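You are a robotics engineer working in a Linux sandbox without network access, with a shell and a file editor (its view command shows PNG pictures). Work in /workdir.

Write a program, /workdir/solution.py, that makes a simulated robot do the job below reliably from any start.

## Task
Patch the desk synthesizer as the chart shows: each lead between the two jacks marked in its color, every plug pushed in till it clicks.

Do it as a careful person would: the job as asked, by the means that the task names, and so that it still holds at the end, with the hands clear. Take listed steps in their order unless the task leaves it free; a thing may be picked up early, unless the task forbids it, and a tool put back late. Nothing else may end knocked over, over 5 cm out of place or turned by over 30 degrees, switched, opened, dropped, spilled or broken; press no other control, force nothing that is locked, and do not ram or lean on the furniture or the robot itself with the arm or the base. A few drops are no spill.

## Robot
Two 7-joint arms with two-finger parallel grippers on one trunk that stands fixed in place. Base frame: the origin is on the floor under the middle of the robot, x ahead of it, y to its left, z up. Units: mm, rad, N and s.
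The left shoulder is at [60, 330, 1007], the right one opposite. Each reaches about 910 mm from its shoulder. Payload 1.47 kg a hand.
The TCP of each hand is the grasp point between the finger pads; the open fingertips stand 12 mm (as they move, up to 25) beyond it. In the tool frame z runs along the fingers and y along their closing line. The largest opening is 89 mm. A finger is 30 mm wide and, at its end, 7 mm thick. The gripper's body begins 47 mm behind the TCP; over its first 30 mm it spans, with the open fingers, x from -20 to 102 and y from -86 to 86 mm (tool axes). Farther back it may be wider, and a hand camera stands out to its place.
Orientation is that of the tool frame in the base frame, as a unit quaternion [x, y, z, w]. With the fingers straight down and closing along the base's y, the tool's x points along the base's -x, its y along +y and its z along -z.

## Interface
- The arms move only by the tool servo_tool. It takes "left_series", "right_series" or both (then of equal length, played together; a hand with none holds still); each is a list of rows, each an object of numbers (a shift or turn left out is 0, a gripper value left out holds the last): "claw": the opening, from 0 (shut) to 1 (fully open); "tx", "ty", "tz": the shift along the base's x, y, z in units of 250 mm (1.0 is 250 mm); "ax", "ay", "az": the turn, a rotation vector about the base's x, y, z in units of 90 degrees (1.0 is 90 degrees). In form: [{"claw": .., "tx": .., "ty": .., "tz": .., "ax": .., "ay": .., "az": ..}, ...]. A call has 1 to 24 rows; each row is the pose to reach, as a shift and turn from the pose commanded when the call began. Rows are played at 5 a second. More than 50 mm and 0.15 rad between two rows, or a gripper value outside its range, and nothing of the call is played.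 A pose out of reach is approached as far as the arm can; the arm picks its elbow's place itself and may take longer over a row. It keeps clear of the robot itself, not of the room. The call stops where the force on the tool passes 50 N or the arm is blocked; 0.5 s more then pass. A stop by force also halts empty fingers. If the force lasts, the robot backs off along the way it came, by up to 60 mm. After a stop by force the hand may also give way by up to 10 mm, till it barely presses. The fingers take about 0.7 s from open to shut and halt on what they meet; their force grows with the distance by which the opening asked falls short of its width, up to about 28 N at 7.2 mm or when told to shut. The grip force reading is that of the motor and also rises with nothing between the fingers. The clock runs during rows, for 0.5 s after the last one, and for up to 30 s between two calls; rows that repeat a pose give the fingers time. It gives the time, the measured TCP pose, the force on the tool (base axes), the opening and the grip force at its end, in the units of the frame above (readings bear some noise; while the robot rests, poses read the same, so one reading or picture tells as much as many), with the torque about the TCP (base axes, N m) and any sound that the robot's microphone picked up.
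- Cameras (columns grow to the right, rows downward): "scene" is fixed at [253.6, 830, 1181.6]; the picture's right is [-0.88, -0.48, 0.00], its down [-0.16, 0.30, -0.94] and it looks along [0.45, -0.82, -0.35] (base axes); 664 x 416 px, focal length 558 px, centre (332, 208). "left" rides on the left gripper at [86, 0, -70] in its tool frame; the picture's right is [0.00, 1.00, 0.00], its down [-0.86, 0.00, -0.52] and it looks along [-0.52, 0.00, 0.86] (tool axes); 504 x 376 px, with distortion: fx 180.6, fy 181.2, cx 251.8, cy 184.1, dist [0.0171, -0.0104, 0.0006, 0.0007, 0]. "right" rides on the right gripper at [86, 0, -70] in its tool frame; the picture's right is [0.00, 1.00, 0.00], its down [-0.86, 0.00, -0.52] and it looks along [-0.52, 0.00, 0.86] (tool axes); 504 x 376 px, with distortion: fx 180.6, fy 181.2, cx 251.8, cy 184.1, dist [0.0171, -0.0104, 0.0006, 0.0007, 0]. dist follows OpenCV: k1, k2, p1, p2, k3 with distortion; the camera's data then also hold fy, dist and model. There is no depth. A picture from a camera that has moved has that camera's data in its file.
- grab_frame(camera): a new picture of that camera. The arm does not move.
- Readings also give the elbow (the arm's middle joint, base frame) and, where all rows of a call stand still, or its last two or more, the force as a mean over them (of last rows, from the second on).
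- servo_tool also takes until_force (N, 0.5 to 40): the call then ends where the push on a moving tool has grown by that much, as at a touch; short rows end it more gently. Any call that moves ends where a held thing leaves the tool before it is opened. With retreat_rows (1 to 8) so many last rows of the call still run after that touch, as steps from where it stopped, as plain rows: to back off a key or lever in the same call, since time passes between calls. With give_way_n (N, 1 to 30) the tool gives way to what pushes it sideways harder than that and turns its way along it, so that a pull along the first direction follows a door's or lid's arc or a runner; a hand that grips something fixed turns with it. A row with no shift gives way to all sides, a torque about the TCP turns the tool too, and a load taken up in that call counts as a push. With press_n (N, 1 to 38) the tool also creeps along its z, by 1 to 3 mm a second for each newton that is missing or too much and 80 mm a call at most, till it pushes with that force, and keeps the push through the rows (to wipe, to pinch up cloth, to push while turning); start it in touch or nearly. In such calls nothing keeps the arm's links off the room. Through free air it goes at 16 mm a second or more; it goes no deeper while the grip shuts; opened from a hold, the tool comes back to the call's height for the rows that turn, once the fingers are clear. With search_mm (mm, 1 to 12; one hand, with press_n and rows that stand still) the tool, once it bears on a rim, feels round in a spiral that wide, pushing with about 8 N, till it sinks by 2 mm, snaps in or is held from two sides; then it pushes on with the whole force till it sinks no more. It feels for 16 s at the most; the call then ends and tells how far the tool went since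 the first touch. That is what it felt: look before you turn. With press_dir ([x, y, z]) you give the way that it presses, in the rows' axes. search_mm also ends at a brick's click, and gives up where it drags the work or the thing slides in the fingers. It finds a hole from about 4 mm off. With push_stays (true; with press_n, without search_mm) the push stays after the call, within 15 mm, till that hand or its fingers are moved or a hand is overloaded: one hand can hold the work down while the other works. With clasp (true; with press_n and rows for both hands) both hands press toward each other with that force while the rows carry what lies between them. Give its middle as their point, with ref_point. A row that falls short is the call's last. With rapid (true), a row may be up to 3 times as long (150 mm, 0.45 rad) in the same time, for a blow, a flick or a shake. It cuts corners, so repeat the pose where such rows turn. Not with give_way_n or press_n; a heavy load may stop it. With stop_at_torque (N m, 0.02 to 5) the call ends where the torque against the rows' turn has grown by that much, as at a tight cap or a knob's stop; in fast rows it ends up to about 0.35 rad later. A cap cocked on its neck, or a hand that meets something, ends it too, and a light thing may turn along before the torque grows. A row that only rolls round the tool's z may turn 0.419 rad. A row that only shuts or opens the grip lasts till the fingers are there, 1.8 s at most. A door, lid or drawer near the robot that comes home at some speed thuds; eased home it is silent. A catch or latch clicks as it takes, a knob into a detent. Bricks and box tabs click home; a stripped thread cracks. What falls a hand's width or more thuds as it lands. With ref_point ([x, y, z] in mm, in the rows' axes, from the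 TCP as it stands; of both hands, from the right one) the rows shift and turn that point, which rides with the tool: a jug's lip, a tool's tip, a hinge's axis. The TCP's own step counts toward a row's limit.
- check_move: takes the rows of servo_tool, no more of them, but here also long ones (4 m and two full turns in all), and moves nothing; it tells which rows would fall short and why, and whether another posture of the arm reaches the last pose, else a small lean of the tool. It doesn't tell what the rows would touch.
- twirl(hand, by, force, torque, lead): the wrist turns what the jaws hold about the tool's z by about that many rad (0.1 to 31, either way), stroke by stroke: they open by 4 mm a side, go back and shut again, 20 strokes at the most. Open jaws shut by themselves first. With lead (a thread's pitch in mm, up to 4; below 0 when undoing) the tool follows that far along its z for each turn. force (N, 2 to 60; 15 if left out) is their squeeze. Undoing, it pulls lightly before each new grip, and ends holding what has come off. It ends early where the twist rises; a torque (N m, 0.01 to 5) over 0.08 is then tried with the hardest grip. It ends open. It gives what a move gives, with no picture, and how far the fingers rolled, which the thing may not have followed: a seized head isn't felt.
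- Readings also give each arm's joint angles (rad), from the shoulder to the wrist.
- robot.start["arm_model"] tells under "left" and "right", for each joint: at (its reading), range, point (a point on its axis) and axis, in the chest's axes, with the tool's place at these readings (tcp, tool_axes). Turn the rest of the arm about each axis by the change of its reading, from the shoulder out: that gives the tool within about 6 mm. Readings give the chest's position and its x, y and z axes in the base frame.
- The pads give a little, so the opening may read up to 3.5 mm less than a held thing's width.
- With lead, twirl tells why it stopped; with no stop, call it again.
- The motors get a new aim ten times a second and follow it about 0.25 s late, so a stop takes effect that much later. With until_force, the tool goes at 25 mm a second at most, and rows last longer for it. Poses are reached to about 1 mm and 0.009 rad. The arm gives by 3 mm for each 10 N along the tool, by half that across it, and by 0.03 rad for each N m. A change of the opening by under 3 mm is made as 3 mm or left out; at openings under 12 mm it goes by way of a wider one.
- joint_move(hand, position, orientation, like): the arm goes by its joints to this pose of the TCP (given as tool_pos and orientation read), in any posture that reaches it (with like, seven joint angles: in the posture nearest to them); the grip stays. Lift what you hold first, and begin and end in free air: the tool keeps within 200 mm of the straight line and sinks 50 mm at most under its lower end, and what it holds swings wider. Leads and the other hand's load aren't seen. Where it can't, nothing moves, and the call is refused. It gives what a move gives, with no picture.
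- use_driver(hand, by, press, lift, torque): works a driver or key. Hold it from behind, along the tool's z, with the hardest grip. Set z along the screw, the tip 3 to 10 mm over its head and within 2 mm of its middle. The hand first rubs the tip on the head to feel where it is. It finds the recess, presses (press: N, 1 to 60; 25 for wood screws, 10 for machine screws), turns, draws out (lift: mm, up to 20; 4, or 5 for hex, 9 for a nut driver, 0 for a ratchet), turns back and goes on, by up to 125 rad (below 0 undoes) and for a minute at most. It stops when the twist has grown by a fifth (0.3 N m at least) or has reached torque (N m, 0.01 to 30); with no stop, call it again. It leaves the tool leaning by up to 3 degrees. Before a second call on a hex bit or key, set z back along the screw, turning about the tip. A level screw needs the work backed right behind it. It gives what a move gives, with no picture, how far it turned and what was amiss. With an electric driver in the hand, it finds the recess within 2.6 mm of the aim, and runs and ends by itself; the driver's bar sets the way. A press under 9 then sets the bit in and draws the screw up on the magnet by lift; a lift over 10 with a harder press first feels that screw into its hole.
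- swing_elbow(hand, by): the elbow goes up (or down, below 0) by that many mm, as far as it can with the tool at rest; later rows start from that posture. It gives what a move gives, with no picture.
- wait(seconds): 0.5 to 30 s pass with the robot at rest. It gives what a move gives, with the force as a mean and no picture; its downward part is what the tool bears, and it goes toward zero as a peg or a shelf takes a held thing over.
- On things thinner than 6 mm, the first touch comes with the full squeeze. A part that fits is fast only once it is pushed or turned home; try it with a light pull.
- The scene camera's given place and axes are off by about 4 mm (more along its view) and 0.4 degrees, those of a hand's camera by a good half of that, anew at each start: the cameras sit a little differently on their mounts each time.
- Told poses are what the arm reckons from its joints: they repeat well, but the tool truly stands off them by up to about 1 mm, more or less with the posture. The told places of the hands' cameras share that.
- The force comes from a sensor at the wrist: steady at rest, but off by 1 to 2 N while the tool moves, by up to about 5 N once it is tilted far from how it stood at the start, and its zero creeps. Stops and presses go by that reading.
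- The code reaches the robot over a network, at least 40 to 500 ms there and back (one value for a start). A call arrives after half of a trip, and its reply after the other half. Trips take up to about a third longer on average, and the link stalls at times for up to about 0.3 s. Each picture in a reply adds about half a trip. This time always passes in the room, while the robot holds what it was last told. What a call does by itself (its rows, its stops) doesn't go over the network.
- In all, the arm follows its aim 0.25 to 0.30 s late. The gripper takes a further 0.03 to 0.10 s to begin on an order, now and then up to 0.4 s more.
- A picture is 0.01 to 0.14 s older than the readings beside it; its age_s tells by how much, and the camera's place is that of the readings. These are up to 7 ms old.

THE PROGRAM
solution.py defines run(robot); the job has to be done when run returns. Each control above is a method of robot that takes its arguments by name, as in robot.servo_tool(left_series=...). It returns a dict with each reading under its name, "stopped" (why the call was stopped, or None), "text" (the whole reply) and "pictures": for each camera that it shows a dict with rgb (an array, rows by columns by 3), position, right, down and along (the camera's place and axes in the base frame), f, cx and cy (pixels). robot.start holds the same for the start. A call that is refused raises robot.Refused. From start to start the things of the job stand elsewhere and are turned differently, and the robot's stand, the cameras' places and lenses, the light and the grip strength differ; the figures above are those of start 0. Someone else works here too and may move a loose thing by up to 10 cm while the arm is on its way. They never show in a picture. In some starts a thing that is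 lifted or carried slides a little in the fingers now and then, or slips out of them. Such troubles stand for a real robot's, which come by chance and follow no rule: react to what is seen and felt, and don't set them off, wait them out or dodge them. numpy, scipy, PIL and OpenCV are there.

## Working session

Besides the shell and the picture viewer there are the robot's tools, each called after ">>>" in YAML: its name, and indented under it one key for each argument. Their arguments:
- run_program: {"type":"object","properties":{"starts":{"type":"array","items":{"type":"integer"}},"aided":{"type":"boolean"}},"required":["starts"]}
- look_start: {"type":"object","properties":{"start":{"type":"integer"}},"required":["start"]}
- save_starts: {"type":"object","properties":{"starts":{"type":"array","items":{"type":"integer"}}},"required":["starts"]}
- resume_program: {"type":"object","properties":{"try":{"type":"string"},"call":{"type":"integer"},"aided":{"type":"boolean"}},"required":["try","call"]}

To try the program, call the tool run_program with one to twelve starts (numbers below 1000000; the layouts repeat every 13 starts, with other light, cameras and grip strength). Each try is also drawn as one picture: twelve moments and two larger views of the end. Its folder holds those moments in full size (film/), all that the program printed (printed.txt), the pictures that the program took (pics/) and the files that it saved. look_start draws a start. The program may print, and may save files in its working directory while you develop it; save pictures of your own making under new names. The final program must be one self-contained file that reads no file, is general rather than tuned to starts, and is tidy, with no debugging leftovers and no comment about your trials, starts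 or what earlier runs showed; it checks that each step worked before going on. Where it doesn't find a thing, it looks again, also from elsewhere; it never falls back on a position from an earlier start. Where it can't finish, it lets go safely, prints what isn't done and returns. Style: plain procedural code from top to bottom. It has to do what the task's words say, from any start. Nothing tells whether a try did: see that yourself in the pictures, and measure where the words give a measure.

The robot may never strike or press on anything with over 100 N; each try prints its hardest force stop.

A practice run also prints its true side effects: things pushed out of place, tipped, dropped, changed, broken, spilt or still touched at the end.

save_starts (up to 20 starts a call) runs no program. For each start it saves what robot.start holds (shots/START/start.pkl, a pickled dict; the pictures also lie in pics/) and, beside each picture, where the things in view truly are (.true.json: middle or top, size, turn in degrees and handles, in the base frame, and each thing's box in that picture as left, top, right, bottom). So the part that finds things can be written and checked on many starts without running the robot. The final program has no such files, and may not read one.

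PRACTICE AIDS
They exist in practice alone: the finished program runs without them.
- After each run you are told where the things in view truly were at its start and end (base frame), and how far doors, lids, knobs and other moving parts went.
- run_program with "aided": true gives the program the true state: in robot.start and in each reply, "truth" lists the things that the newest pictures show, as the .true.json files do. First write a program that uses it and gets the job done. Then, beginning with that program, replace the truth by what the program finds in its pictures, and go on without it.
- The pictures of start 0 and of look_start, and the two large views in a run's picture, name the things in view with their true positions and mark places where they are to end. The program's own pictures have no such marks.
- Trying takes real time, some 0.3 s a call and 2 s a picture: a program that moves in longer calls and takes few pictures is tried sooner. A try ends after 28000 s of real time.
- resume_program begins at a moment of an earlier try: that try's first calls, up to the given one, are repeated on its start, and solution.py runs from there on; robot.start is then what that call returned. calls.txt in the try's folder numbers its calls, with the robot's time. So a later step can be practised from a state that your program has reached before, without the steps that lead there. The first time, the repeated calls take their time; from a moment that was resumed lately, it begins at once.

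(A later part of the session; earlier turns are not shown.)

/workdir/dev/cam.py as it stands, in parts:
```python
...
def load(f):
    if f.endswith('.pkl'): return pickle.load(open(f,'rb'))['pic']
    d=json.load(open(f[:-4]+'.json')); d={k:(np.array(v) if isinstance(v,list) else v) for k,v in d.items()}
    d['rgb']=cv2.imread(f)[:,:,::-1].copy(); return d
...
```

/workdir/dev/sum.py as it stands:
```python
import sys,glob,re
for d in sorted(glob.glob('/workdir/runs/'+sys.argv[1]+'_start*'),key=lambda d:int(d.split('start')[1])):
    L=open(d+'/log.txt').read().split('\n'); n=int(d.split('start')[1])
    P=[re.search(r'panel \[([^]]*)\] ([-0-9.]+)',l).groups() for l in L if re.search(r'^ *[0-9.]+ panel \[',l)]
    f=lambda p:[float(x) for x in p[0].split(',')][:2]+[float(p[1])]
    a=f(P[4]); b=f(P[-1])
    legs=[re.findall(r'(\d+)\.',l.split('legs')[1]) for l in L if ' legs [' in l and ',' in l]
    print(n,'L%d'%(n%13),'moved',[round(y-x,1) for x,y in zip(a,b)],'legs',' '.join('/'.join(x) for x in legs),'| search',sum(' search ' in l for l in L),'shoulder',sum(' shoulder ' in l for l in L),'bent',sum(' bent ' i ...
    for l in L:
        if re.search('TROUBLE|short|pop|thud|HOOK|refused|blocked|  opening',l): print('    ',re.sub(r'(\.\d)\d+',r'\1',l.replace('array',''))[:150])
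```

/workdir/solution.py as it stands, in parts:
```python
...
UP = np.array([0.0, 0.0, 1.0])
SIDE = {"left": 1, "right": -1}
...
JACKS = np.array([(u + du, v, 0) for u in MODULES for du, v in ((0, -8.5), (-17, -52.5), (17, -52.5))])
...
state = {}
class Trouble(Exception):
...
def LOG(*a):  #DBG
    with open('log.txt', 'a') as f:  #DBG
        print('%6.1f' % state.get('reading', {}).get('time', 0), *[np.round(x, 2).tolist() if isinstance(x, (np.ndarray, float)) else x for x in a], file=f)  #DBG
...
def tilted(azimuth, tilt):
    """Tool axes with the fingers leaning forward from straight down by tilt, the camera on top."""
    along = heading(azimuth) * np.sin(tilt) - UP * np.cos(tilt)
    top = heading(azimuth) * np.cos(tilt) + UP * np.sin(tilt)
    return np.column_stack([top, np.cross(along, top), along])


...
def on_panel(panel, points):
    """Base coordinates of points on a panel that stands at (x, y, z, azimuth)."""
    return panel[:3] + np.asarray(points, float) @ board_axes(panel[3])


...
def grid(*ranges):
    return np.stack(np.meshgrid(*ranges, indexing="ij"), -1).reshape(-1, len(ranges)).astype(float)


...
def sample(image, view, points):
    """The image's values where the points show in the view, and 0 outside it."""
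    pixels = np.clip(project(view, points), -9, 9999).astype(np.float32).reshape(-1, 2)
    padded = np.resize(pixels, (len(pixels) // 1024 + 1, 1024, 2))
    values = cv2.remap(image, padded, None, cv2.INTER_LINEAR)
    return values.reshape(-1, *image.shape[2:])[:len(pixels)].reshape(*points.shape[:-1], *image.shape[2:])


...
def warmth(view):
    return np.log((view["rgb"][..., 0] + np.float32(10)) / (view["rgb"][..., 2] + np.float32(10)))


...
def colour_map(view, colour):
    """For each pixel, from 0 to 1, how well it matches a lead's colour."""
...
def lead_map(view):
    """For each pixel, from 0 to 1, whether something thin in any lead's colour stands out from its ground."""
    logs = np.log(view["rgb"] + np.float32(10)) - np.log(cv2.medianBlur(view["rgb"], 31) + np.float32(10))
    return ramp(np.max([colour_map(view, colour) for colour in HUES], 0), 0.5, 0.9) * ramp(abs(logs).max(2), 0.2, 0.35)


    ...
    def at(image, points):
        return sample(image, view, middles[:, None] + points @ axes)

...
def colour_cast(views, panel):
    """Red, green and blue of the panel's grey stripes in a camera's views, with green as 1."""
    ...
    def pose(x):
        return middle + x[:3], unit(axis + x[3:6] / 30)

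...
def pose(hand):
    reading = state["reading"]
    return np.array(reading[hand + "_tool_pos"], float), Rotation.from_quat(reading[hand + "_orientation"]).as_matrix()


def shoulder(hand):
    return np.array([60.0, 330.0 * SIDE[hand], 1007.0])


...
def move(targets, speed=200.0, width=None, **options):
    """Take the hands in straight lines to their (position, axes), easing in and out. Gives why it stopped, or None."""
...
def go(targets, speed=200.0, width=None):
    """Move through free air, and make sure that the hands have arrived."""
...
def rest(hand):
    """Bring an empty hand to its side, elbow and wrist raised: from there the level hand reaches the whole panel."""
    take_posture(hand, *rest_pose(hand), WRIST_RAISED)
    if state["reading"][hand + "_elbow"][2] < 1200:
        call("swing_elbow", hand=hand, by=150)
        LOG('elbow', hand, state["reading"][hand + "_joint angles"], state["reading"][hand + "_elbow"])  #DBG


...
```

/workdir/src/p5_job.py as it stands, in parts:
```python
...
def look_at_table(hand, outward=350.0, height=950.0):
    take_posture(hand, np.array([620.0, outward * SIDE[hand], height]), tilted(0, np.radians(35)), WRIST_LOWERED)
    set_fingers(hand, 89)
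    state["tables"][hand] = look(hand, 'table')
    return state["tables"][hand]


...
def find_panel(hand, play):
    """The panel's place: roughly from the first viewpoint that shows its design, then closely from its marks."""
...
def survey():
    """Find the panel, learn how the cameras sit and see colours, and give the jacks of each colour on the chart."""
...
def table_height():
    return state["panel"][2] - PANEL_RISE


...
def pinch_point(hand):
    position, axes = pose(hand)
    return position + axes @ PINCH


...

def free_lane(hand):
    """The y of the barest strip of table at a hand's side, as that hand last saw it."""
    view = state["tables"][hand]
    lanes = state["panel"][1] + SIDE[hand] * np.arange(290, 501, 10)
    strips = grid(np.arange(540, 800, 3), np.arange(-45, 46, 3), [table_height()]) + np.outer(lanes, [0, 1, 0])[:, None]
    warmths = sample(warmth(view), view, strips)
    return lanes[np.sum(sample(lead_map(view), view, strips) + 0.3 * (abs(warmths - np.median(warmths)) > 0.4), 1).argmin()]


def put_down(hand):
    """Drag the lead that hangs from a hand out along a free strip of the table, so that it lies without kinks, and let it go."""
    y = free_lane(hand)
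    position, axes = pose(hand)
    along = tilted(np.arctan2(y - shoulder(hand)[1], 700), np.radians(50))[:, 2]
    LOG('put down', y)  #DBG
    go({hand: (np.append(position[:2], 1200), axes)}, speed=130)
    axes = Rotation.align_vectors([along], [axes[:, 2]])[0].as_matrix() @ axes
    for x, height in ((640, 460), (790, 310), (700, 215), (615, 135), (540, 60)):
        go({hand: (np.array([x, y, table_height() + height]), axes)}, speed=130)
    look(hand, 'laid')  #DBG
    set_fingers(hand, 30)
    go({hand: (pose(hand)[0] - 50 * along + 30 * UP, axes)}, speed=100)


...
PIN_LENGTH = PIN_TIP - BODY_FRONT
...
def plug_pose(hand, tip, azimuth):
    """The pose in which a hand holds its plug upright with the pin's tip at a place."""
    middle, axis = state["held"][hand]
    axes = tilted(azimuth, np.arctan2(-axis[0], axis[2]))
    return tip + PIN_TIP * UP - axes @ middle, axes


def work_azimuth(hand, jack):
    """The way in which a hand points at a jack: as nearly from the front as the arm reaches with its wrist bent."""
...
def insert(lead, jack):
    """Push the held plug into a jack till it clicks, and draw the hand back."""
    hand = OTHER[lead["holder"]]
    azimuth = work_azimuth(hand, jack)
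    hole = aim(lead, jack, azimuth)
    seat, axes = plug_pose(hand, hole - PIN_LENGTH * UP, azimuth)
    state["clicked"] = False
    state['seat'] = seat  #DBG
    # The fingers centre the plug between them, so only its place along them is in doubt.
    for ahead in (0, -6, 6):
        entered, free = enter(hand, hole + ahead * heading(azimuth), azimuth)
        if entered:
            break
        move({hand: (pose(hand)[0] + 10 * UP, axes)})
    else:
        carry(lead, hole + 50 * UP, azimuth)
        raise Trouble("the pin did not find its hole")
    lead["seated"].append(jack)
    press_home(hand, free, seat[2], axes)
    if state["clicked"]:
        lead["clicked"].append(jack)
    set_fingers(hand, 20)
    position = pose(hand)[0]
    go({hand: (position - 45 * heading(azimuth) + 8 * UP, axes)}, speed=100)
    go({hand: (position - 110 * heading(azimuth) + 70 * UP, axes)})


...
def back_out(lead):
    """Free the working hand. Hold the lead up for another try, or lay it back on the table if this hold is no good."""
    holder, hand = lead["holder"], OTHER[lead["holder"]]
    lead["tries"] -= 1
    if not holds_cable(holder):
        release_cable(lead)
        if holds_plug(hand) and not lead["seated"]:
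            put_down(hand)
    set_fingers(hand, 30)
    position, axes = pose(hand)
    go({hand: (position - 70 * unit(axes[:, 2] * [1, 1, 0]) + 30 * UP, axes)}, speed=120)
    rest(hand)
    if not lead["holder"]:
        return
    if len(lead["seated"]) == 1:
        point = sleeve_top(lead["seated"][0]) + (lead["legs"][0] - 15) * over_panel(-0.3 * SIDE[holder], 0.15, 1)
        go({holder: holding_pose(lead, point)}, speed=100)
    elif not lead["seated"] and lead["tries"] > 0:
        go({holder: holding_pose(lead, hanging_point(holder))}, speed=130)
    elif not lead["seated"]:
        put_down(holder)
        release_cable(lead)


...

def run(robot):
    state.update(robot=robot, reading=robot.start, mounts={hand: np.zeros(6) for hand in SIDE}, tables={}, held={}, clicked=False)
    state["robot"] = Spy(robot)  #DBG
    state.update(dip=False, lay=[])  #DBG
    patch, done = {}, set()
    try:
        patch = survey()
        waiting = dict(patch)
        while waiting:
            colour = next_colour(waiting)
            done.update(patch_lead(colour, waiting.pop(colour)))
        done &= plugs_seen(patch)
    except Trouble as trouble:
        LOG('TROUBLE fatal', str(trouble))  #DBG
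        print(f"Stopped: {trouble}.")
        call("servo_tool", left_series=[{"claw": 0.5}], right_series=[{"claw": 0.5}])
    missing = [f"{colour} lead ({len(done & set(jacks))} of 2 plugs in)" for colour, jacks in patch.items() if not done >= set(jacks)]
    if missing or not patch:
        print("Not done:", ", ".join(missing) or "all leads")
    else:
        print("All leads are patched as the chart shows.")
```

View /workdir/v/a.png

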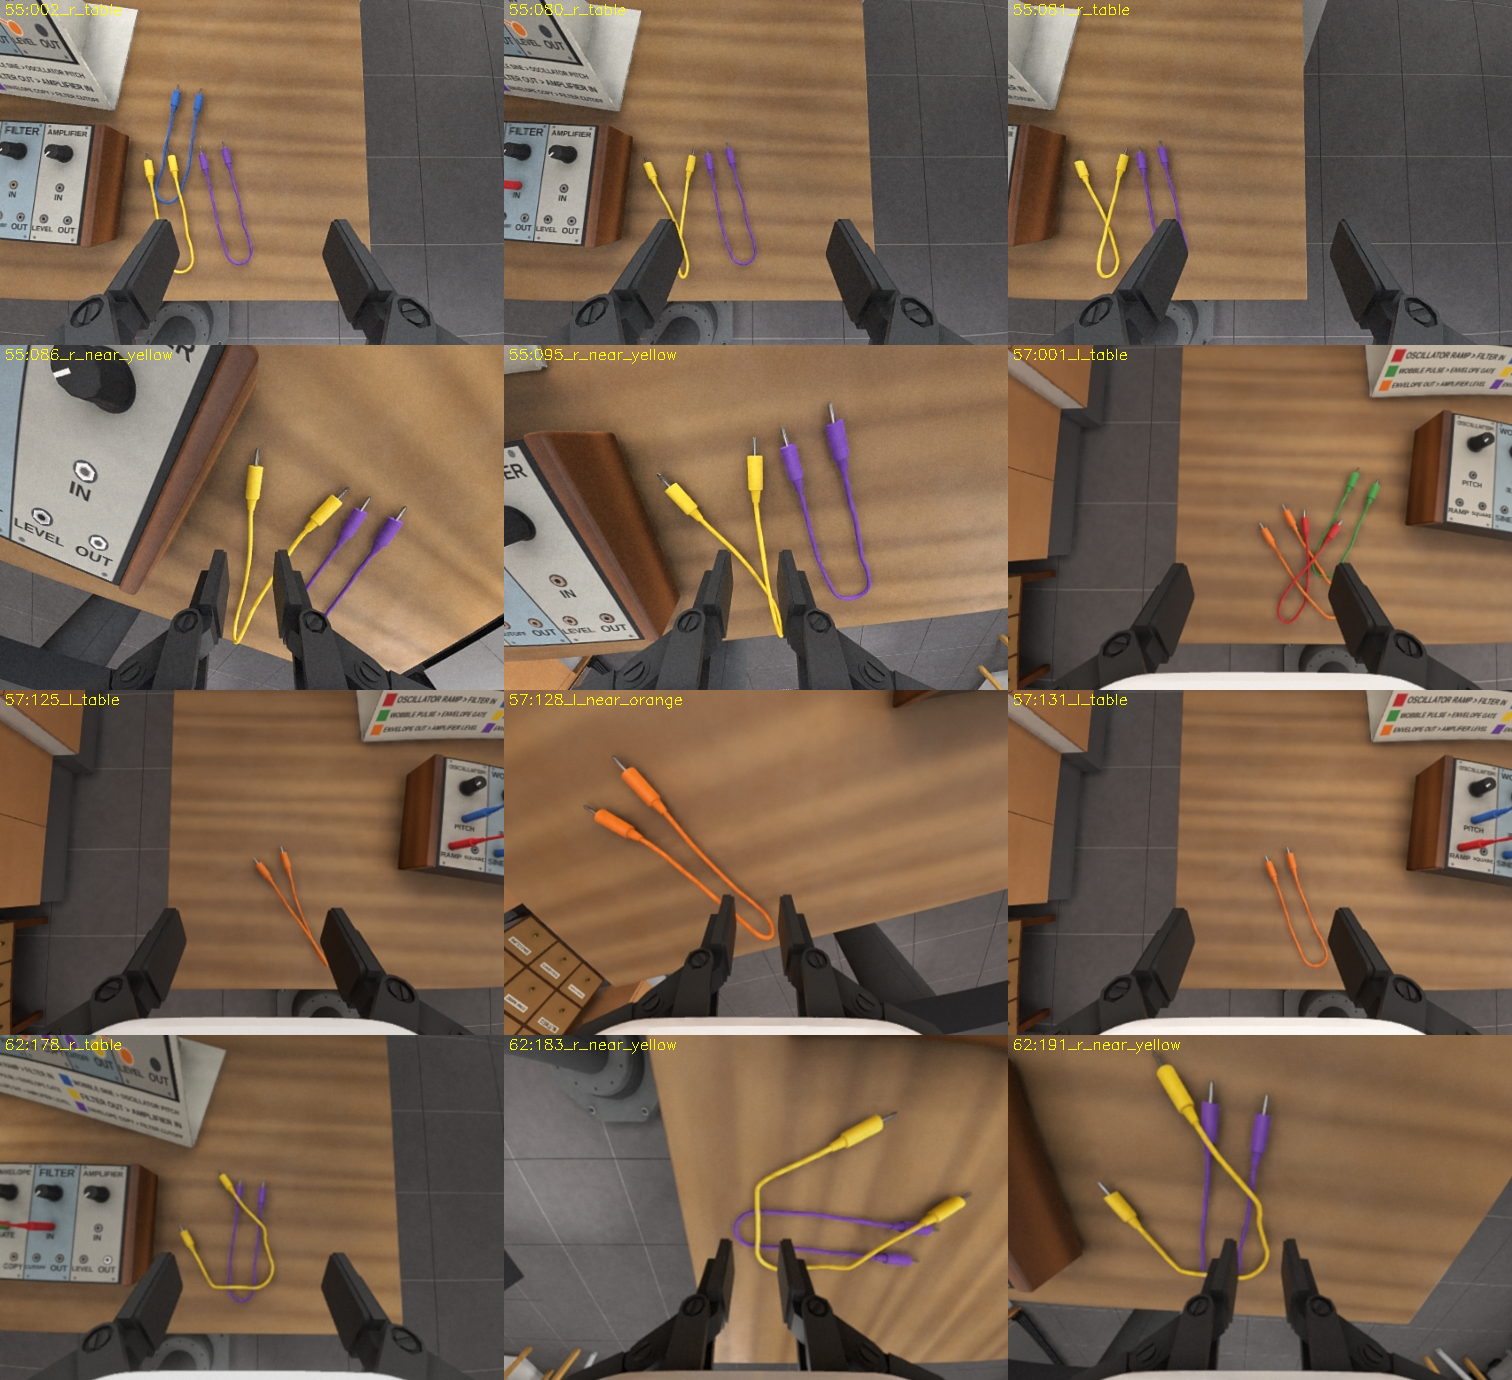

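```bash
cd /workdir && python - <<'EOF'
p='src/p5_job.py'; s=open(p).read()
a=s.index('def free_lane'); b=s.index('    position, axes = pose(hand)\n    along = tilted(np.arctan2(y')
s=s[:a]+'''def free_lane(hand, colour):
    """The y of the barest strip of table at a hand's side, as that hand last saw it, but for the lead of this colour."""
    view = state["tables"][hand]
    lanes = state["panel"][1] + SIDE[hand] * np.arange(290, 501, 10)
    strips = grid(np.arange(540, 800, 3), np.arange(-60, 61, 3), [table_height()]) + np.outer(lanes, [0, 1, 0])[:, None]
    warmths = sample(warmth(view), view, strips)
    taken = sample(lead_map(view), view, strips) + 0.3 * (abs(warmths - np.median(warmths)) > 0.4)
    own = sample(cv2.dilate(colour_map(view, colour), np.ones((3, 3))), view, strips)
    return lanes[np.sum(taken * (1 - own), 1).argmin()]


def put_down(hand, colour):
    """Drag the lead that hangs from a hand out along a free strip of the table, so that it lies without kinks, and let it go."""
    y = free_lane(hand, colour)
'''+s[b:]
s=s.replace('            put_down(hand)\n','            put_down(hand, lead["colour"])\n').replace('        put_down(holder)\n','        put_down(holder, lead["colour"])\n')
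s=s.replace('''def run(robot):
''','''def shove():  #DBG
    for hand in SIDE: look_at_table(hand); rest(hand)  #DBG
    P = find_panel("left", 1.0)  #DBG
    far = np.linalg.norm(on_panel(P, JACKS[12] + 26 * UP) - shoulder('left'))  #DBG
    rng = np.random.default_rng(int(state["robot"].start["pictures"]["left"]["rgb"].sum()))  #DBG
    u, amount = (30, np.clip((rng.uniform(885, 898) - far) / 0.85, 5, 45)) if far > 830 else (rng.choice([-70, 70]), 25)  #DBG
    axes = tilted(P[3], np.radians(55)); at = lambda v, z: on_panel(P, [u, v, z]) - 25 * axes[:, 2]  #DBG
    h = 'right' if at(0, 0)[1] < 0 else 'left'  #DBG
    go({h: (at(-130, 60), axes)}, width=0); go({h: (at(-105, -25), axes)}); move({h: (at(-87 + amount, -25), axes)}, speed=25)  #DBG
    move({h: (at(-110, -20), axes)}); go({h: (at(-130, 80), axes)}); rest(h)  #DBG
    LOG('SHOVED', far, u, amount)  #DBG
#DBG
#DBG
def run(robot):
''')
s=s.replace('''    try:
        patch = survey()
''','''    try:
        if robot.start.get("truth"): shove()  #DBG
        patch = survey()
        LOG('FAR', np.linalg.norm(on_panel(state["panel"], JACKS[12] + 26 * UP) - shoulder('left')), np.linalg.norm(on_panel(state["panel"], JACKS[1] + 26 * UP) - shoulder('right')))  #DBG
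''')
s=s.replace('''    seat, axes = plug_pose(hand, hole - PIN_LENGTH * UP, azimuth)
''','''    seat, axes = plug_pose(hand, hole - PIN_LENGTH * UP, azimuth)
    LOG('insert', hand, jack, np.degrees(azimuth - state["panel"][3]), state["reading"][hand + "_joint angles"])  #DBG
''')
open(p,'w').write(s)
s=open('dev/sum.py').read()
s=s.replace("a=f(P[4])","a=f(P[8 if any('SHOVED' in l for l in L) else 4])").replace("'TROUBLE|","'SHOVED|FAR|TROUBLE|").replace("|refused","")
open('dev/sum.py','w').write(s)
EOF
sh dev/build.sh; grep -n "put_down" solution.py; python - <<'EOF'
import sys,glob,pickle,numpy as np
sys.path.insert(0,'/workdir')
import solution as S
S.LOG=lambda *a:None
ld=lambda f:pickle.load(open(f,'rb'))
for d in sorted(glob.glob('/workdir/runs/038_start*')):
    fs=sorted(glob.glob(d+'/*.pkl')); V=[ld(f) for f in fs[:22]]; st=V[-1]['st']
    sv=[v for v,f in zip(V,fs) if '_sv' in f]
    S.state.update(panel=st['panel'],chart=st['chart'],tables={'left':V[0],'right':V[1]})
    S.state['casts']={h:S.colour_cast([v for v in sv if v['hand']==h],st['panel']) for h in S.SIDE}
    print(d[-2:],round(st['panel'][1]),[round(S.free_lane('left',c)) for c in ('green','red','orange')],[round(S.free_lane('right',c)) for c in ('blue','yellow','purple')],
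      [round(np.degrees(S.work_azimuth(h,j)-st['panel'][3])) for h,j in (('left',12),('left',11),('left',10),('right',1))])
EOF
```

```text
914:def put_down(hand, colour):
1127:            put_down(hand, lead["colour"])
1140:        put_down(holder, lead["colour"])
52 -49 [451, 451, 421] [-479, -539, -539] [-10, -10, -10, 20]
53 54 [554, 344, 424] [-426, -446, -326] [-18, -18, -18, 14]
54 -113 [387, 257, 387] [-613, -613, -613] [-30, -14, -14, 16]
55 52 [342, 362, 552] [-418, -418, -418] [-13, -13, -13, 23]
56 -48 [432, 432, 402] [-548, -548, -548] [-19, -15, -15, 15]
57 -99 [401, 401, 401] [-599, -599, -599] [-20, -10, -10, 20]
58 0 [500, 310, 410] [-420, -500, -500] [-9, -9, -9, 27]
59 4 [474, 474, 404] [-416, -416, -356] [-16, -16, -16, 14]
60 -102 [278, 258, 288] [-602, -602, -602] [-19, -11, -11, 19]
61 -60 [380, 380, 380] [-560, -560, -560] [-25, -15, -15, 15]
62 6 [326, 336, 406] [-434, -474, -334] [-14, -14, -14, 16]
63 -105 [395, 395, 395] [-605, -605, -605] [-35, -17, -17, 13]
```

>>> run_program:
  starts: [60,61,62,64,65,66,67,68,69,70,71,76]
  aided: true

```text
start 60: the program ran to its end; ended at 1215 s after 819 calls; force stops 0; side effects: none; picture: runs/040_start60/film.png
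truly, at the start (base frame, mm): red patch lead middle [768.0, 152.0, 743.0]; red plug middle [827.0, 146.0, 746.0], turned -56.0 degrees; red plug middle [849.0, 112.0, 746.0], turned -56.0 degrees; blue patch lead middle [737.0, -472.0, 744.0]; blue plug middle [840.0, -512.0, 746.0], turned -123.0 degrees; blue plug middle [804.0, -553.0, 746.0], turned -125.0 degrees; green patch lead middle [630.0, 118.0, 743.0]; green plug middle [721.0, 174.0, 746.0], turned -69.0 degrees; green plug middle [735.0, 137.0, 746.0], turned -69.0 degrees; yellow patch lead middle [644.0, -336.0, 743.0]; yellow plug middle [746.0, -369.0, 746.0], turned -97.0 degrees; orange patch lead middle [756.0, 347.0, 743.0]; orange plug middle [855.0, 306.0, 746.0], turned -124.0 degrees; orange plug middle [833.0, 272.0, 746.0], turned -124.0 degrees; purple patch lead middle [706.0, -440.0, 743.0]; purple plug middle [811.0, -421.0, 746.0], turned -91.0 degrees
truly, at the end (base frame, mm): red patch lead middle [716.0, -52.0, 871.0]; red plug middle [680.0, 55.0, 808.0], turned -133.0 degrees; red plug middle [696.0, -170.0, 808.0], turned -117.0 degrees; blue patch lead middle [743.0, -13.0, 879.0]; blue plug middle [671.0, -13.0, 809.0], turned 106.0 degrees; blue plug middle [721.0, 32.0, 808.0], turned 107.0 degrees; green patch lead middle [742.0, -63.0, 863.0]; green plug middle [704.0, -103.0, 808.0], turned 67.0 degrees; green plug middle [667.0, -46.0, 808.0], turned 52.0 degrees; yellow patch lead middle [701.0, -217.0, 900.0]; yellow plug middle [687.0, -237.0, 808.0], turned 107.0 degrees; yellow plug middle [650.0, -181.0, 808.0], turned 103.0 degrees; orange patch lead middle [687.0, -151.0, 897.0]; orange plug middle [663.0, -80.0, 808.0], turned -129.0 degrees; orange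 plug middle [646.0, -215.0, 808.0], turned -137.0 degrees; purple patch lead middle [699.0, -148.0, 888.0]
truly, parts that move: envelope knob turns from 0 (shut) to 270 (open) degrees: 0 at the start, 0 to 0 on the way, 0 at the end; wobble knob turns from 0 (shut) to 270 (open) degrees: 0 at the start, 0 to 0 on the way, 0 at the end; oscillator knob turns from 0 (shut) to 270 (open) degrees: 0 at the start, 0 to 0 on the way, 0 at the end; amplifier knob turns from 0 (shut) to 270 (open) degrees: 0 at the start, 0 to 0 on the way, 0 at the end; filter knob turns from 0 (shut) to 270 (open) degrees: 0 at the start, 0 to 0 on the way, 0 at the end
red lead: it has to be laid out and taken again
red lead: it has to be laid out and taken again
All leads are patched as the chart shows.

start 61: the program ran to its end; ended at 1046 s after 714 calls; force stops 1, the hardest at 50 N; side effects: none; picture: runs/040_start61/film.png
truly, at the start (base frame, mm): red patch lead middle [534.0, 291.0, 743.0]; red plug middle [640.0, 287.0, 746.0], turned -103.0 degrees; red plug middle [631.0, 248.0, 746.0], turned -103.0 degrees; blue patch lead middle [734.0, -427.0, 743.0]; blue plug middle [818.0, -359.0, 746.0], turned -65.0 degrees; blue plug middle [835.0, -396.0, 746.0], turned -65.0 degrees; green patch lead middle [586.0, 145.0, 743.0]; green plug middle [677.0, 199.0, 746.0], turned -70.0 degrees; green plug middle [691.0, 162.0, 746.0], turned -70.0 degrees; yellow patch lead middle [644.0, -301.0, 743.0]; yellow plug middle [749.0, -322.0, 746.0], turned -91.0 degrees; orange patch lead middle [757.0, 229.0, 743.0]; orange plug middle [860.0, 256.0, 746.0], turned -85.0 degrees; orange plug middle [864.0, 216.0, 746.0], turned -85.0 degrees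; purple patch lead middle [585.0, -377.0, 743.0]; purple plug middle [692.0, -374.0, 746.0], turned -100.0 degrees
truly, at the end (base frame, mm): red patch lead middle [712.0, -13.0, 874.0]; red plug middle [658.0, 93.0, 808.0], turned -123.0 degrees; red plug middle [703.0, -128.0, 808.0], turned -100.0 degrees; blue patch lead middle [732.0, 35.0, 876.0]; blue plug middle [658.0, 25.0, 808.0], turned 118.0 degrees; blue plug middle [702.0, 76.0, 808.0], turned 117.0 degrees; green patch lead middle [730.0, -18.0, 870.0]; green plug middle [658.0, -9.0, 808.0], turned -118.0 degrees; green plug middle [703.0, -60.0, 808.0], turned -105.0 degrees; yellow patch lead middle [709.0, -175.0, 901.0]; yellow plug middle [703.0, -196.0, 808.0], turned 111.0 degrees; yellow plug middle [659.0, -145.0, 808.0], turned 116.0 degrees; orange patch lead middle [694.0, -113.0, 896.0]; orange plug middle [659.0, -179.0, 808.0], turned 65.0 degrees; orange plug middle [659.0, -43.0, 808.0], turned 60.0 degrees; purple patch lead middle [704.0, -102.0, 888.0]
All leads are patched as the chart shows.

start 62: the program ran to its end; ended at 1006 s after 691 calls; force stops 0; side effects: none; picture: runs/040_start62/film.png
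truly, at the start (base frame, mm): red patch lead middle [718.0, 298.0, 743.0]; red plug middle [813.0, 285.0, 746.0], turned -90.0 degrees; red plug middle [813.0, 245.0, 746.0], turned -90.0 degrees; blue patch lead middle [759.0, -418.0, 743.0]; blue plug middle [863.0, -396.0, 746.0], turned -89.0 degrees; blue plug middle [864.0, -436.0, 746.0], turned -89.0 degrees; green patch lead middle [604.0, 224.0, 743.0]; green plug middle [695.0, 280.0, 746.0], turned -69.0 degrees; green plug middle [709.0, 243.0, 746.0], turned -69.0 degrees; yellow patch lead middle [514.0, -237.0, 743.0]; yellow plug middle [621.0, -228.0, 746.0], turned -96.0 degrees; yellow plug middle [616.0, -268.0, 746.0], turned -96.0 degrees; orange patch lead middle [631.0, 425.0, 743.0]; orange plug middle [732.0, 460.0, 746.0], turned -82.0 degrees; orange plug middle [738.0, 420.0, 746.0], turned -82.0 degrees; purple patch lead middle [610.0, -336.0, 743.0]
truly, at the end (base frame, mm): red patch lead middle [685.0, 58.0, 874.0]; red plug middle [630.0, 158.0, 808.0], turned -126.0 degrees; red plug middle [678.0, -62.0, 808.0], turned -113.0 degrees; blue patch lead middle [702.0, 98.0, 875.0]; blue plug middle [674.0, 142.0, 808.0], turned -50.0 degrees; blue plug middle [631.0, 90.0, 808.0], turned -59.0 degrees; green patch lead middle [706.0, 50.0, 865.0]; green plug middle [677.0, 6.0, 808.0], turned 57.0 degrees; green plug middle [632.0, 56.0, 809.0], turned 55.0 degrees; yellow patch lead middle [695.0, -104.0, 896.0]; yellow plug middle [679.0, -130.0, 808.0], turned 125.0 degrees; yellow plug middle [634.0, -80.0, 808.0], turned 116.0 degrees; orange patch lead middle [664.0, -47.0, 897.0]; orange plug middle [635.0, -114.0, 809.0], turned 64.0 degrees; orange plug middle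 [632.0, 22.0, 808.0], turned 60.0 degrees; purple patch lead middle [669.0, -54.0, 890.0]
truly, parts that move: filter knob turns from 0 (shut) to 270 (open) degrees: 0 at the start, 0 to 0 on the way, 0 at the end; amplifier knob turns from 0 (shut) to 270 (open) degrees: 0 at the start, 0 to 0 on the way, 0 at the end; envelope knob turns from 0 (shut) to 270 (open) degrees: 0 at the start, 0 to 0 on the way, 0 at the end; wobble knob turns from 0 (shut) to 270 (open) degrees: 0 at the start, 0 to 0 on the way, 0 at the end; oscillator knob turns from 0 (shut) to 270 (open) degrees: 0 at the start, 0 to 0 on the way, 0 at the end
All leads are patched as the chart shows.

start 64: the program ran to its end; ended at 1111 s after 699 calls; force stops 0; side effects: none; picture: runs/040_start64/film.png
truly, at the start (base frame, mm): red patch lead middle [547.0, 206.0, 743.0]; red plug middle [652.0, 224.0, 746.0], turned -91.0 degrees; red plug middle [651.0, 184.0, 746.0], turned -91.0 degrees; blue patch lead middle [598.0, -449.0, 743.0]; blue plug middle [699.0, -485.0, 746.0], turned -120.0 degrees; blue plug middle [679.0, -519.0, 746.0], turned -120.0 degrees; green patch lead middle [690.0, 140.0, 743.0]; green plug middle [787.0, 184.0, 746.0], turned -77.0 degrees; green plug middle [796.0, 145.0, 746.0], turned -77.0 degrees; yellow patch lead middle [633.0, -339.0, 743.0]; yellow plug middle [740.0, -330.0, 746.0], turned -96.0 degrees; yellow plug middle [736.0, -369.0, 746.0], turned -96.0 degrees; orange patch lead middle [508.0, 355.0, 742.0]; orange plug middle [615.0, 345.0, 746.0], turned -106.0 degrees; orange plug middle [604.0, 307.0, 746.0], turned -106.0 degrees; purple patch lead middle [689.0, -513.0, 747.0]
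truly, at the end (base frame, mm): red patch lead middle [734.0, -45.0, 878.0]; red plug middle [685.0, 63.0, 808.0], turned -123.0 degrees; red plug middle [727.0, -158.0, 809.0], turned -101.0 degrees; blue patch lead middle [758.0, 3.0, 873.0]; blue plug middle [684.0, -5.0, 808.0], turned 121.0 degrees; blue plug middle [729.0, 46.0, 808.0], turned 120.0 degrees; green patch lead middle [760.0, -50.0, 869.0]; green plug middle [727.0, -90.0, 808.0], turned 75.0 degrees; green plug middle [684.0, -39.0, 808.0], turned 64.0 degrees; yellow patch lead middle [736.0, -204.0, 900.0]; yellow plug middle [726.0, -226.0, 808.0], turned 108.0 degrees; yellow plug middle [682.0, -175.0, 808.0], turned 110.0 degrees; orange patch lead middle [714.0, -144.0, 896.0]; orange plug middle [682.0, -209.0, 808.0], turned 62.0 degrees; orange plug middle [684.0, -73.0, 808.0], turned 58.0 degrees; purple patch lead middle [712.0, -147.0, 888.0]
All leads are patched as the chart shows.

start 65: the program ran to its end; ended at 1048 s after 688 calls; force stops 1, the hardest at 50 N; side effects: none; picture: runs/040_start65/film.png
truly, at the start (base frame, mm): red patch lead middle [697.0, 275.0, 743.0]; red plug middle [804.0, 279.0, 746.0], turned -99.0 degrees; red plug middle [798.0, 239.0, 746.0], turned -99.0 degrees; blue patch lead middle [739.0, -392.0, 743.0]; blue plug middle [816.0, -314.0, 746.0], turned -70.0 degrees; blue plug middle [829.0, -352.0, 746.0], turned -70.0 degrees; green patch lead middle [617.0, 174.0, 743.0]; green plug middle [713.0, 221.0, 746.0], turned -75.0 degrees; green plug middle [723.0, 182.0, 746.0], turned -75.0 degrees; yellow patch lead middle [617.0, -297.0, 743.0]; yellow plug middle [723.0, -279.0, 746.0], turned -91.0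 degrees; yellow plug middle [722.0, -319.0, 746.0], turned -91.0 degrees; orange patch lead middle [613.0, 339.0, 743.0]; orange plug middle [705.0, 393.0, 746.0], turned -70.0 degrees; orange plug middle [719.0, 356.0, 746.0], turned -70.0 degrees; purple patch lead middle [570.0, -378.0, 743.0]
truly, at the end (base frame, mm): red patch lead middle [725.0, -5.0, 879.0]; red plug middle [695.0, 108.0, 808.0], turned -127.0 degrees; red plug middle [696.0, -117.0, 808.0], turned -121.0 degrees; blue patch lead middle [747.0, 25.0, 874.0]; blue plug middle [735.0, 83.0, 808.0], turned -61.0 degrees; blue plug middle [683.0, 41.0, 808.0], turned -66.0 degrees; green patch lead middle [747.0, -14.0, 864.0]; green plug middle [676.0, 8.0, 808.0], turned -124.0 degrees; green plug middle [709.0, -51.0, 808.0], turned -126.0 degrees; yellow patch lead middle [721.0, -151.0, 869.0]; yellow plug middle [650.0, -126.0, 808.0], turned -68.0 degrees; yellow plug middle [683.0, -184.0, 808.0], turned -66.0 degrees; orange patch lead middle [694.0, -102.0, 888.0]; orange plug middle [669.0, -26.0, 808.0], turned -132.0 degrees; orange plug middle [644.0, -159.0, 808.0], turned -131.0 degrees; purple patch lead middle [704.0, -93.0, 884.0]
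All leads are patched as the chart shows.

start 66: the program ran to its end; ended at 1048 s after 724 calls; force stops 0; side effects: none; picture: runs/040_start66/film.png
truly, at the start (base frame, mm): red patch lead middle [587.0, 303.0, 745.0]; red plug middle [670.0, 361.0, 746.0], turned 132.0 degrees; red plug middle [687.0, 333.0, 747.0], turned 103.0 degrees; blue patch lead middle [626.0, -397.0, 743.0]; blue plug middle [719.0, -345.0, 746.0], turned -71.0 degrees; blue plug middle [732.0, -383.0, 746.0], turned -71.0 degrees; green patch lead middle [738.0, 272.0, 743.0]; green plug middle [829.0, 327.0, 746.0], turned -70.0 degrees; green plug middle [843.0, 289.0, 746.0], turned -70.0 degrees; yellow patch lead middle [694.0, -238.0, 743.0]; yellow plug middle [796.0, -208.0, 746.0], turned -85.0 degrees; yellow plug middle [800.0, -248.0, 746.0], turned -85.0 degrees; orange patch lead middle [630.0, 439.0, 743.0]; orange plug middle [714.0, 509.0, 746.0], turned -59.0 degrees; orange plug middle [729.0, 471.0, 746.0], turned -59.0 degrees; purple patch lead middle [607.0, -308.0, 743.0]
truly, at the end (base frame, mm): red patch lead middle [731.0, 102.0, 879.0]; red plug middle [669.0, 202.0, 808.0], turned -110.0 degrees; red plug middle [742.0, -11.0, 808.0], turned -76.0 degrees; blue patch lead middle [756.0, 159.0, 861.0]; blue plug middle [678.0, 135.0, 808.0], turned 133.0 degrees; blue plug middle [715.0, 191.0, 808.0], turned 126.0 degrees; green patch lead middle [755.0, 107.0, 864.0]; green plug middle [733.0, 57.0, 808.0], turned 94.0 degrees; green plug middle [682.0, 101.0, 808.0], turned 64.0 degrees; yellow patch lead middle [752.0, -58.0, 901.0]; yellow plug middle [701.0, -33.0, 808.0], turned -64.0 degrees; yellow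 plug middle [751.0, -78.0, 808.0], turned -53.0 degrees; orange patch lead middle [731.0, 3.0, 892.0]; orange plug middle [687.0, 68.0, 808.0], turned -125.0 degrees; orange plug middle [705.0, -67.0, 808.0], turned -112.0 degrees; purple patch lead middle [738.0, 10.0, 885.0]
All leads are patched as the chart shows.

start 67: the program ran to its end; ended at 1136 s after 749 calls; force stops 0; side effects: none; picture: runs/040_start67/film.png
truly, at the start (base frame, mm): red patch lead middle [617.0, 180.0, 744.0]; red plug middle [705.0, 243.0, 746.0], turned -63.0 degrees; red plug middle [720.0, 201.0, 746.0], turned -67.0 degrees; blue patch lead middle [739.0, -426.0, 743.0]; blue plug middle [846.0, -426.0, 746.0], turned -101.0 degrees; blue plug middle [839.0, -466.0, 746.0], turned -101.0 degrees; green patch lead middle [659.0, 189.0, 744.0]; green plug middle [760.0, 149.0, 746.0], turned -121.0 degrees; green plug middle [736.0, 119.0, 746.0], turned -123.0 degrees; yellow patch lead middle [644.0, -345.0, 743.0]; yellow plug middle [754.0, -335.0, 746.0], turned -94.0 degrees; yellow plug middle [743.0, -375.0, 746.0], turned -95.0 degrees; orange patch lead middle [503.0, 379.0, 742.0]; orange plug middle [607.0, 355.0, 746.0], turned -114.0 degrees; orange plug middle [591.0, 318.0, 746.0], turned -114.0 degrees; purple patch lead middle [558.0, -411.0, 743.0]
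truly, at the end (base frame, mm): red patch lead middle [717.0, -64.0, 874.0]; red plug middle [664.0, 42.0, 808.0], turned -122.0 degrees; red plug middle [705.0, -179.0, 808.0], turned -113.0 degrees; blue patch lead middle [735.0, -19.0, 878.0]; blue plug middle [663.0, -26.0, 808.0], turned 119.0 degrees; blue plug middle [707.0, 25.0, 808.0], turned 116.0 degrees; green patch lead middle [737.0, -68.0, 858.0]; green plug middle [706.0, -111.0, 808.0], turned 100.0 degrees; green plug middle [663.0, -60.0, 808.0], turned 40.0 degrees; yellow patch lead middle [709.0, -226.0, 901.0]; yellow plug middle [705.0, -247.0, 808.0], turned 107.0 degrees; yellow plug middle [661.0, -196.0, 808.0], turned 113.0 degrees; orange patch lead middle [695.0, -165.0, 895.0]; orange plug middle [661.0, -230.0, 808.0], turned 62.0 degrees; orange plug middle [662.0, -94.0, 808.0], turned 58.0 degrees; purple patch lead middle [702.0, -153.0, 892.0]
green lead: it has to be laid out and taken again
All leads are patched as the chart shows.

start 68: the program ran to its end; ended at 1098 s after 704 calls; force stops 0; side effects: none; picture: runs/040_start68/film.png
truly, at the start (base frame, mm): red patch lead middle [693.0, 405.0, 744.0]; red plug middle [797.0, 412.0, 746.0], turned -97.0 degrees; red plug middle [797.0, 378.0, 746.0], turned -96.0 degrees; blue patch lead middle [713.0, -221.0, 743.0]; blue plug middle [820.0, -219.0, 746.0], turned -100.0 degrees; blue plug middle [813.0, -259.0, 746.0], turned -100.0 degrees; green patch lead middle [628.0, 276.0, 743.0]; green plug middle [719.0, 331.0, 746.0], turned -70.0 degrees; green plug middle [733.0, 293.0, 746.0], turned -70.0 degrees; yellow patch lead middle [601.0, -219.0, 743.0]; yellow plug middle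 [699.0, -177.0, 746.0], turned -79.0 degrees; yellow plug middle [708.0, -217.0, 746.0], turned -76.0 degrees; orange patch lead middle [598.0, 436.0, 743.0]; orange plug middle [687.0, 506.0, 746.0], turned -63.0 degrees; orange plug middle [695.0, 461.0, 747.0], turned -55.0 degrees; purple patch lead middle [614.0, -314.0, 743.0]
truly, at the end (base frame, mm): red patch lead middle [698.0, 95.0, 880.0]; red plug middle [667.0, 209.0, 808.0], turned -105.0 degrees; red plug middle [683.0, -16.0, 809.0], turned -115.0 degrees; blue patch lead middle [733.0, 137.0, 861.0]; blue plug middle [658.0, 142.0, 808.0], turned 124.0 degrees; blue plug middle [708.0, 187.0, 809.0], turned 118.0 degrees; green patch lead middle [729.0, 91.0, 861.0]; green plug middle [691.0, 52.0, 808.0], turned 64.0 degrees; green plug middle [654.0, 108.0, 809.0], turned 46.0 degrees; yellow patch lead middle [681.0, -62.0, 901.0]; yellow plug middle [637.0, -27.0, 808.0], turned -75.0 degrees; yellow plug middle [674.0, -83.0, 808.0], turned -63.0 degrees; orange patch lead middle [672.0, -2.0, 897.0]; orange plug middle [633.0, -61.0, 808.0], turned 84.0 degrees; orange plug middle [650.0, 74.0, 808.0], turned 54.0 degrees; purple patch lead middle [687.0, 12.0, 886.0]
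blue lead: the fingers missed the cable
All leads are patched as the chart shows.

start 69: the program ran to its end; ended at 998 s after 681 calls; force stops 1, the hardest at 50 N; side effects: none; picture: runs/040_start69/film.png
truly, at the start (base frame, mm): red patch lead middle [736.0, 255.0, 743.0]; red plug middle [839.0, 268.0, 746.0], turned -97.0 degrees; red plug middle [840.0, 227.0, 746.0], turned -93.0 degrees; blue patch lead middle [730.0, -423.0, 743.0]; blue plug middle [824.0, -370.0, 746.0], turned -96.0 degrees; blue plug middle [820.0, -410.0, 746.0], turned -96.0 degrees; green patch lead middle [651.0, 256.0, 744.0]; green plug middle [758.0, 241.0, 746.0], turned -104.0 degrees; green plug middle [747.0, 221.0, 746.0], turned -98.0 degrees; yellow patch lead middle [625.0, -318.0, 743.0]; yellow plug middle [724.0, -277.0, 746.0], turned -79.0 degrees; yellow plug middle [732.0, -317.0, 746.0], turned -79.0 degrees; orange patch lead middle [746.0, 333.0, 743.0]; orange plug middle [838.0, 387.0, 746.0], turned -71.0 degrees; orange plug middle [852.0, 349.0, 746.0], turned -71.0 degrees; purple patch lead middle [628.0, -383.0, 743.0]
truly, at the end (base frame, mm): red patch lead middle [694.0, -6.0, 883.0]; red plug middle [652.0, 105.0, 808.0], turned -115.0 degrees; red plug middle [689.0, -117.0, 808.0], turned -148.0 degrees; blue patch lead middle [724.0, 50.0, 874.0]; blue plug middle [695.0, 87.0, 808.0], turned 25.0 degrees; blue plug middle [650.0, 37.0, 808.0], turned -29.0 degrees; green patch lead middle [716.0, -9.0, 875.0]; green plug middle [649.0, 3.0, 808.0], turned -121.0 degrees; green plug middle [691.0, -49.0, 808.0], turned -118.0 degrees; yellow patch lead middle [696.0, -168.0, 899.0]; yellow plug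 middle [687.0, -185.0, 808.0], turned 118.0 degrees; yellow plug middle [645.0, -133.0, 808.0], turned 114.0 degrees; orange patch lead middle [678.0, -103.0, 896.0]; orange plug middle [644.0, -167.0, 808.0], turned 64.0 degrees; orange plug middle [648.0, -31.0, 808.0], turned 58.0 degrees; purple patch lead middle [689.0, -96.0, 889.0]
All leads are patched as the chart shows.

start 70: the program ran to its end; ended at 1084 s after 758 calls; force stops 0; side effects: none; picture: runs/040_start70/film.png
truly, at the start (base frame, mm): red patch lead middle [584.0, 282.0, 746.0]; red plug middle [682.0, 273.0, 746.0], turned 93.0 degrees; red plug middle [671.0, 224.0, 746.0], turned 53.0 degrees; blue patch lead middle [719.0, -439.0, 743.0]; blue plug middle [819.0, -477.0, 746.0], turned -121.0 degrees; blue plug middle [798.0, -511.0, 746.0], turned -121.0 degrees; green patch lead middle [656.0, 216.0, 743.0]; green plug middle [760.0, 188.0, 746.0], turned -116.0 degrees; green plug middle [740.0, 153.0, 746.0], turned -114.0 degrees; yellow patch lead middle [564.0, -351.0, 743.0]; yellow plug middle [667.0, -322.0, 746.0], turned -85.0 degrees; yellow plug middle [670.0, -362.0, 746.0], turned -85.0 degrees; orange patch lead middle [590.0, 264.0, 746.0]; orange plug middle [663.0, 339.0, 746.0], turned -58.0 degrees; orange plug middle [695.0, 301.0, 746.0], turned -63.0 degrees; purple patch lead middle [666.0, -378.0, 744.0]
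truly, at the end (base frame, mm): red patch lead middle [755.0, -57.0, 879.0]; red plug middle [727.0, 59.0, 808.0], turned -126.0 degrees; red plug middle [738.0, -165.0, 808.0], turned -119.0 degrees; blue patch lead middle [790.0, -8.0, 873.0]; blue plug middle [717.0, -8.0, 808.0], turned 121.0 degrees; blue plug middle [768.0, 36.0, 808.0], turned 115.0 degrees; green patch lead middle [781.0, -63.0, 846.0]; green plug middle [712.0, -41.0, 808.0], turned -126.0 degrees; green plug middle [748.0, -98.0, 808.0], turned -125.0 degrees; yellow patch lead middle [739.0, -210.0, 901.0]; yellow plug middle [692.0, -176.0, 808.0], turned -69.0 degrees; yellow plug middle [728.0, -233.0, 808.0], turned -75.0 degrees; orange patch lead middle [723.0, -150.0, 899.0]; orange plug middle [687.0, -210.0, 808.0], turned 79.0 degrees; orange plug middle [707.0, -75.0, 808.0], turned 58.0 degrees; purple patch lead middle [746.0, -143.0, 886.0]
orange lead: it has to be laid out and taken again
All leads are patched as the chart shows.

start 71: the program ran to its end; ended at 1055 s after 709 calls; force stops 0; side effects: none; picture: runs/040_start71/film.png
truly, at the start (base frame, mm): red patch lead middle [686.0, 297.0, 743.0]; red plug middle [783.0, 345.0, 746.0], turned -74.0 degrees; red plug middle [792.0, 305.0, 746.0], turned -74.0 degrees; blue patch lead middle [697.0, -376.0, 743.0]; blue plug middle [801.0, -404.0, 746.0], turned -119.0 degrees; blue plug middle [782.0, -439.0, 746.0], turned -119.0 degrees; green patch lead middle [646.0, 203.0, 751.0]; green plug middle [743.0, 243.0, 746.0], turned 114.0 degrees; green plug middle [746.0, 219.0, 746.0], turned 96.0 degrees; yellow patch lead middle [711.0, -255.0, 743.0]; yellow plug middle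 [818.0, -250.0, 746.0], turned -98.0 degrees; yellow plug middle [812.0, -290.0, 746.0], turned -98.0 degrees; orange patch lead middle [624.0, 441.0, 743.0]; orange plug middle [727.0, 410.0, 746.0], turned -118.0 degrees; orange plug middle [708.0, 375.0, 746.0], turned -118.0 degrees; purple patch lead middle [571.0, -285.0, 743.0]
truly, at the end (base frame, mm): red patch lead middle [731.0, 39.0, 882.0]; red plug middle [698.0, -69.0, 809.0], turned 62.0 degrees; red plug middle [708.0, 156.0, 808.0], turned 58.0 degrees; blue patch lead middle [763.0, 86.0, 880.0]; blue plug middle [692.0, 90.0, 808.0], turned 118.0 degrees; blue plug middle [747.0, 129.0, 808.0], turned 111.0 degrees; green patch lead middle [750.0, 27.0, 872.0]; green plug middle [715.0, -3.0, 808.0], turned 39.0 degrees; green plug middle [684.0, 57.0, 808.0], turned 58.0 degrees; yellow patch lead middle [675.0, -126.0, 899.0]; yellow plug middle [682.0, -135.0, 808.0], turned 114.0 degrees; yellow plug middle [652.0, -75.0, 808.0], turned 113.0 degrees; orange patch lead middle [686.0, -49.0, 896.0]; orange plug middle [676.0, 24.0, 808.0], turned -138.0 degrees; orange plug middle [644.0, -108.0, 808.0], turned -122.0 degrees; purple patch lead middle [708.0, -48.0, 882.0]
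truly, parts that move: filter knob turns from 0 (shut) to 270 (open) degrees: 0 at the start, 0 to 0 on the way, 0 at the end; amplifier knob turns from 0 (shut) to 270 (open) degrees: 0 at the start, 0 to 0 on the way, 0 at the end; envelope knob turns from 0 (shut) to 270 (open) degrees: 0 at the start, 0 to 0 on the way, 0 at the end; oscillator knob turns from 0 (shut) to 270 (open) degrees: 0 at the start, 0 to 0 on the way, 0 at the end; wobble knob turns from 0 (shut) to 270 (open) degrees: 0 at the start, 0 to 0 on the way, 0 at the end
All leads are patched as the chart shows.

start 76: the program ran to its end; ended at 980 s after 694 calls; force stops 1, the hardest at 50 N; side effects: none; picture: runs/040_start76/film.png
truly, at the start (base frame, mm): red patch lead middle [705.0, 251.0, 743.0]; red plug middle [811.0, 263.0, 746.0], turned -95.0 degrees; red plug middle [808.0, 223.0, 746.0], turned -95.0 degrees; blue patch lead middle [767.0, -477.0, 747.0]; blue plug middle [873.0, -489.0, 746.0], turned -109.0 degrees; blue plug middle [860.0, -527.0, 746.0], turned -109.0 degrees; green patch lead middle [650.0, 121.0, 743.0]; green plug middle [744.0, 171.0, 746.0], turned -73.0 degrees; green plug middle [755.0, 132.0, 746.0], turned -73.0 degrees; yellow patch lead middle [707.0, -413.0, 743.0]; yellow plug middle [792.0, -350.0, 746.0], turned -62.0 degrees; yellow plug middle [811.0, -385.0, 746.0], turned -62.0 degrees; orange patch lead middle [506.0, 299.0, 742.0]; orange plug middle [609.0, 328.0, 746.0], turned -85.0 degrees; orange plug middle [613.0, 288.0, 746.0], turned -85.0 degrees; purple patch lead middle [633.0, -496.0, 743.0]
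truly, at the end (base frame, mm): red patch lead middle [679.0, -59.0, 878.0]; red plug middle [677.0, -171.0, 808.0], turned 67.0 degrees; red plug middle [618.0, 47.0, 808.0], turned 54.0 degrees; blue patch lead middle [689.0, -8.0, 878.0]; blue plug middle [663.0, 33.0, 808.0], turned -64.0 degrees; blue plug middle [623.0, -21.0, 808.0], turned -71.0 degrees; green patch lead middle [699.0, -61.0, 871.0]; green plug middle [672.0, -103.0, 808.0], turned 76.0 degrees; green plug middle [625.0, -55.0, 808.0], turned 50.0 degrees; yellow patch lead middle [682.0, -210.0, 901.0]; yellow plug middle [634.0, -190.0, 808.0], turned -61.0 degrees; yellow plug middle [681.0, -238.0, 808.0], turned -77.0 degrees; orange patch lead middle [666.0, -156.0, 893.0]; orange plug middle [627.0, -89.0, 808.0], turned -123.0 degrees; orange plug middle [637.0, -224.0, 808.0], turned -91.0 degrees; purple patch lead middle [675.0, -148.0, 890.0]
All leads are patched as the chart shows.
```

```bash
cd /workdir; python dev/sum.py 040
```

```text
60 L8 moved [0.2, 0.1, -0.0] legs 193/84 209/83 193/58 198/98 198/92 202/93 | search 1 shoulder 0 bent 22
       58.4 SHOVED 831.7 30 45.0
      125.9 FAR 866.2 752.5
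      479.0 TROUBLE red it has to be laid out and taken again 2.8 70.0
      571.8 TROUBLE red it has to be laid out and taken again 3.2 70.0
61 L9 moved [0.1, 0.1, -0.1] legs 194/91 197/94 197/84 200/87 204/83 208/86 | search 4 shoulder 1 bent 20
       53.8 SHOVED 842.4 30 45.0
      126.3 FAR 851.2 756.3
62 L10 moved [0.1, 0.1, -0.0] legs 201/78 200/97 181/89 206/83 210/84 205/81 | search 1 shoulder 0 bent 19
       52.2 SHOVED 774.0 70 25
      115.4 FAR 792.4 772.7
64 L12 moved [0.3, 0.5, 0.1] legs 192/93 203/83 191/88 200/91 210/64 204/82 | search 1 shoulder 0 bent 20
       56.8 SHOVED 874.2 30 18.3
      132.3 FAR 887.5 761.3
65 L0 moved [0.1, -0.0, 0.1] legs 195/89 193/88 192/93 201/85 204/81 204/90 | search 3 shoulder 0 bent 18
       55.1 SHOVED 826.3 -70 25
      122.3 FAR 829.8 792.8
66 L1 moved [-0.1, 0.2, 0.0] legs 207/93 197/92 185/93 211/87 192/68 210/83 | search 2 shoulder 1 bent 19
       51.9 SHOVED 803.0 70 25
      121.0 FAR 823.0 828.8
67 L2 moved [-0.0, -0.1, 0.1] legs 213/75 195/92 196/88 204/86 196/91 206/83 | search 1 shoulder 0 bent 20
       56.3 SHOVED 863.3 30 31.8
      130.5 FAR 885.0 732.7
      166.1 TROUBLE green it has to be laid out and taken again 3.2 88.7
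68 L3 moved [0.2, -0.2, 0.0] legs 196/88 211/78 192/83 198/82 198/87 197/96 | search 5 shoulder 0 bent 18
       54.4 SHOVED 753.2 -70 25
      121.2 FAR 762.1 832.1
      300.1 TROUBLE blue the fingers missed the cable 30.0 16.3
69 L4 moved [0.2, 0.1, 0.1] legs 199/84 177/103 209/88 202/91 199/92 202/87 | search 1 shoulder 0 bent 20
       56.4 SHOVED 825.1 -70 25
      118.6 FAR 832.1 756.7
70 L5 moved [0.0, 0.1, 0.0] legs 201/82 198/86 182/84 205/82 179/114 207/87 | search 2 shoulder 1 bent 20
       56.4 SHOVED 876.1 30 22.5
      120.4 FAR 893.2 793.5
      855.6 TROUBLE orange it has to be laid out and taken again 3.0 30.0
71 L6 moved [0.2, -0.0, -0.0] legs 190/77 196/90 203/84 220/66 206/82 209/83 | search 5 shoulder 1 bent 18
       51.0 SHOVED 785.2 -70 25
      112.9 FAR 798.7 831.8
      263.8 HOOKED [752.2, 5.7, 915.0] [-0.2, 0.2, -1.6]
76 L11 moved [0.2, -0.1, 0.0] legs 194/93 192/79 204/84 201/86 203/87 207/78 | search 0 shoulder 1 bent 19
       52.7 SHOVED 848.9 30 45.0
      114.3 FAR 861.7 697.9
```

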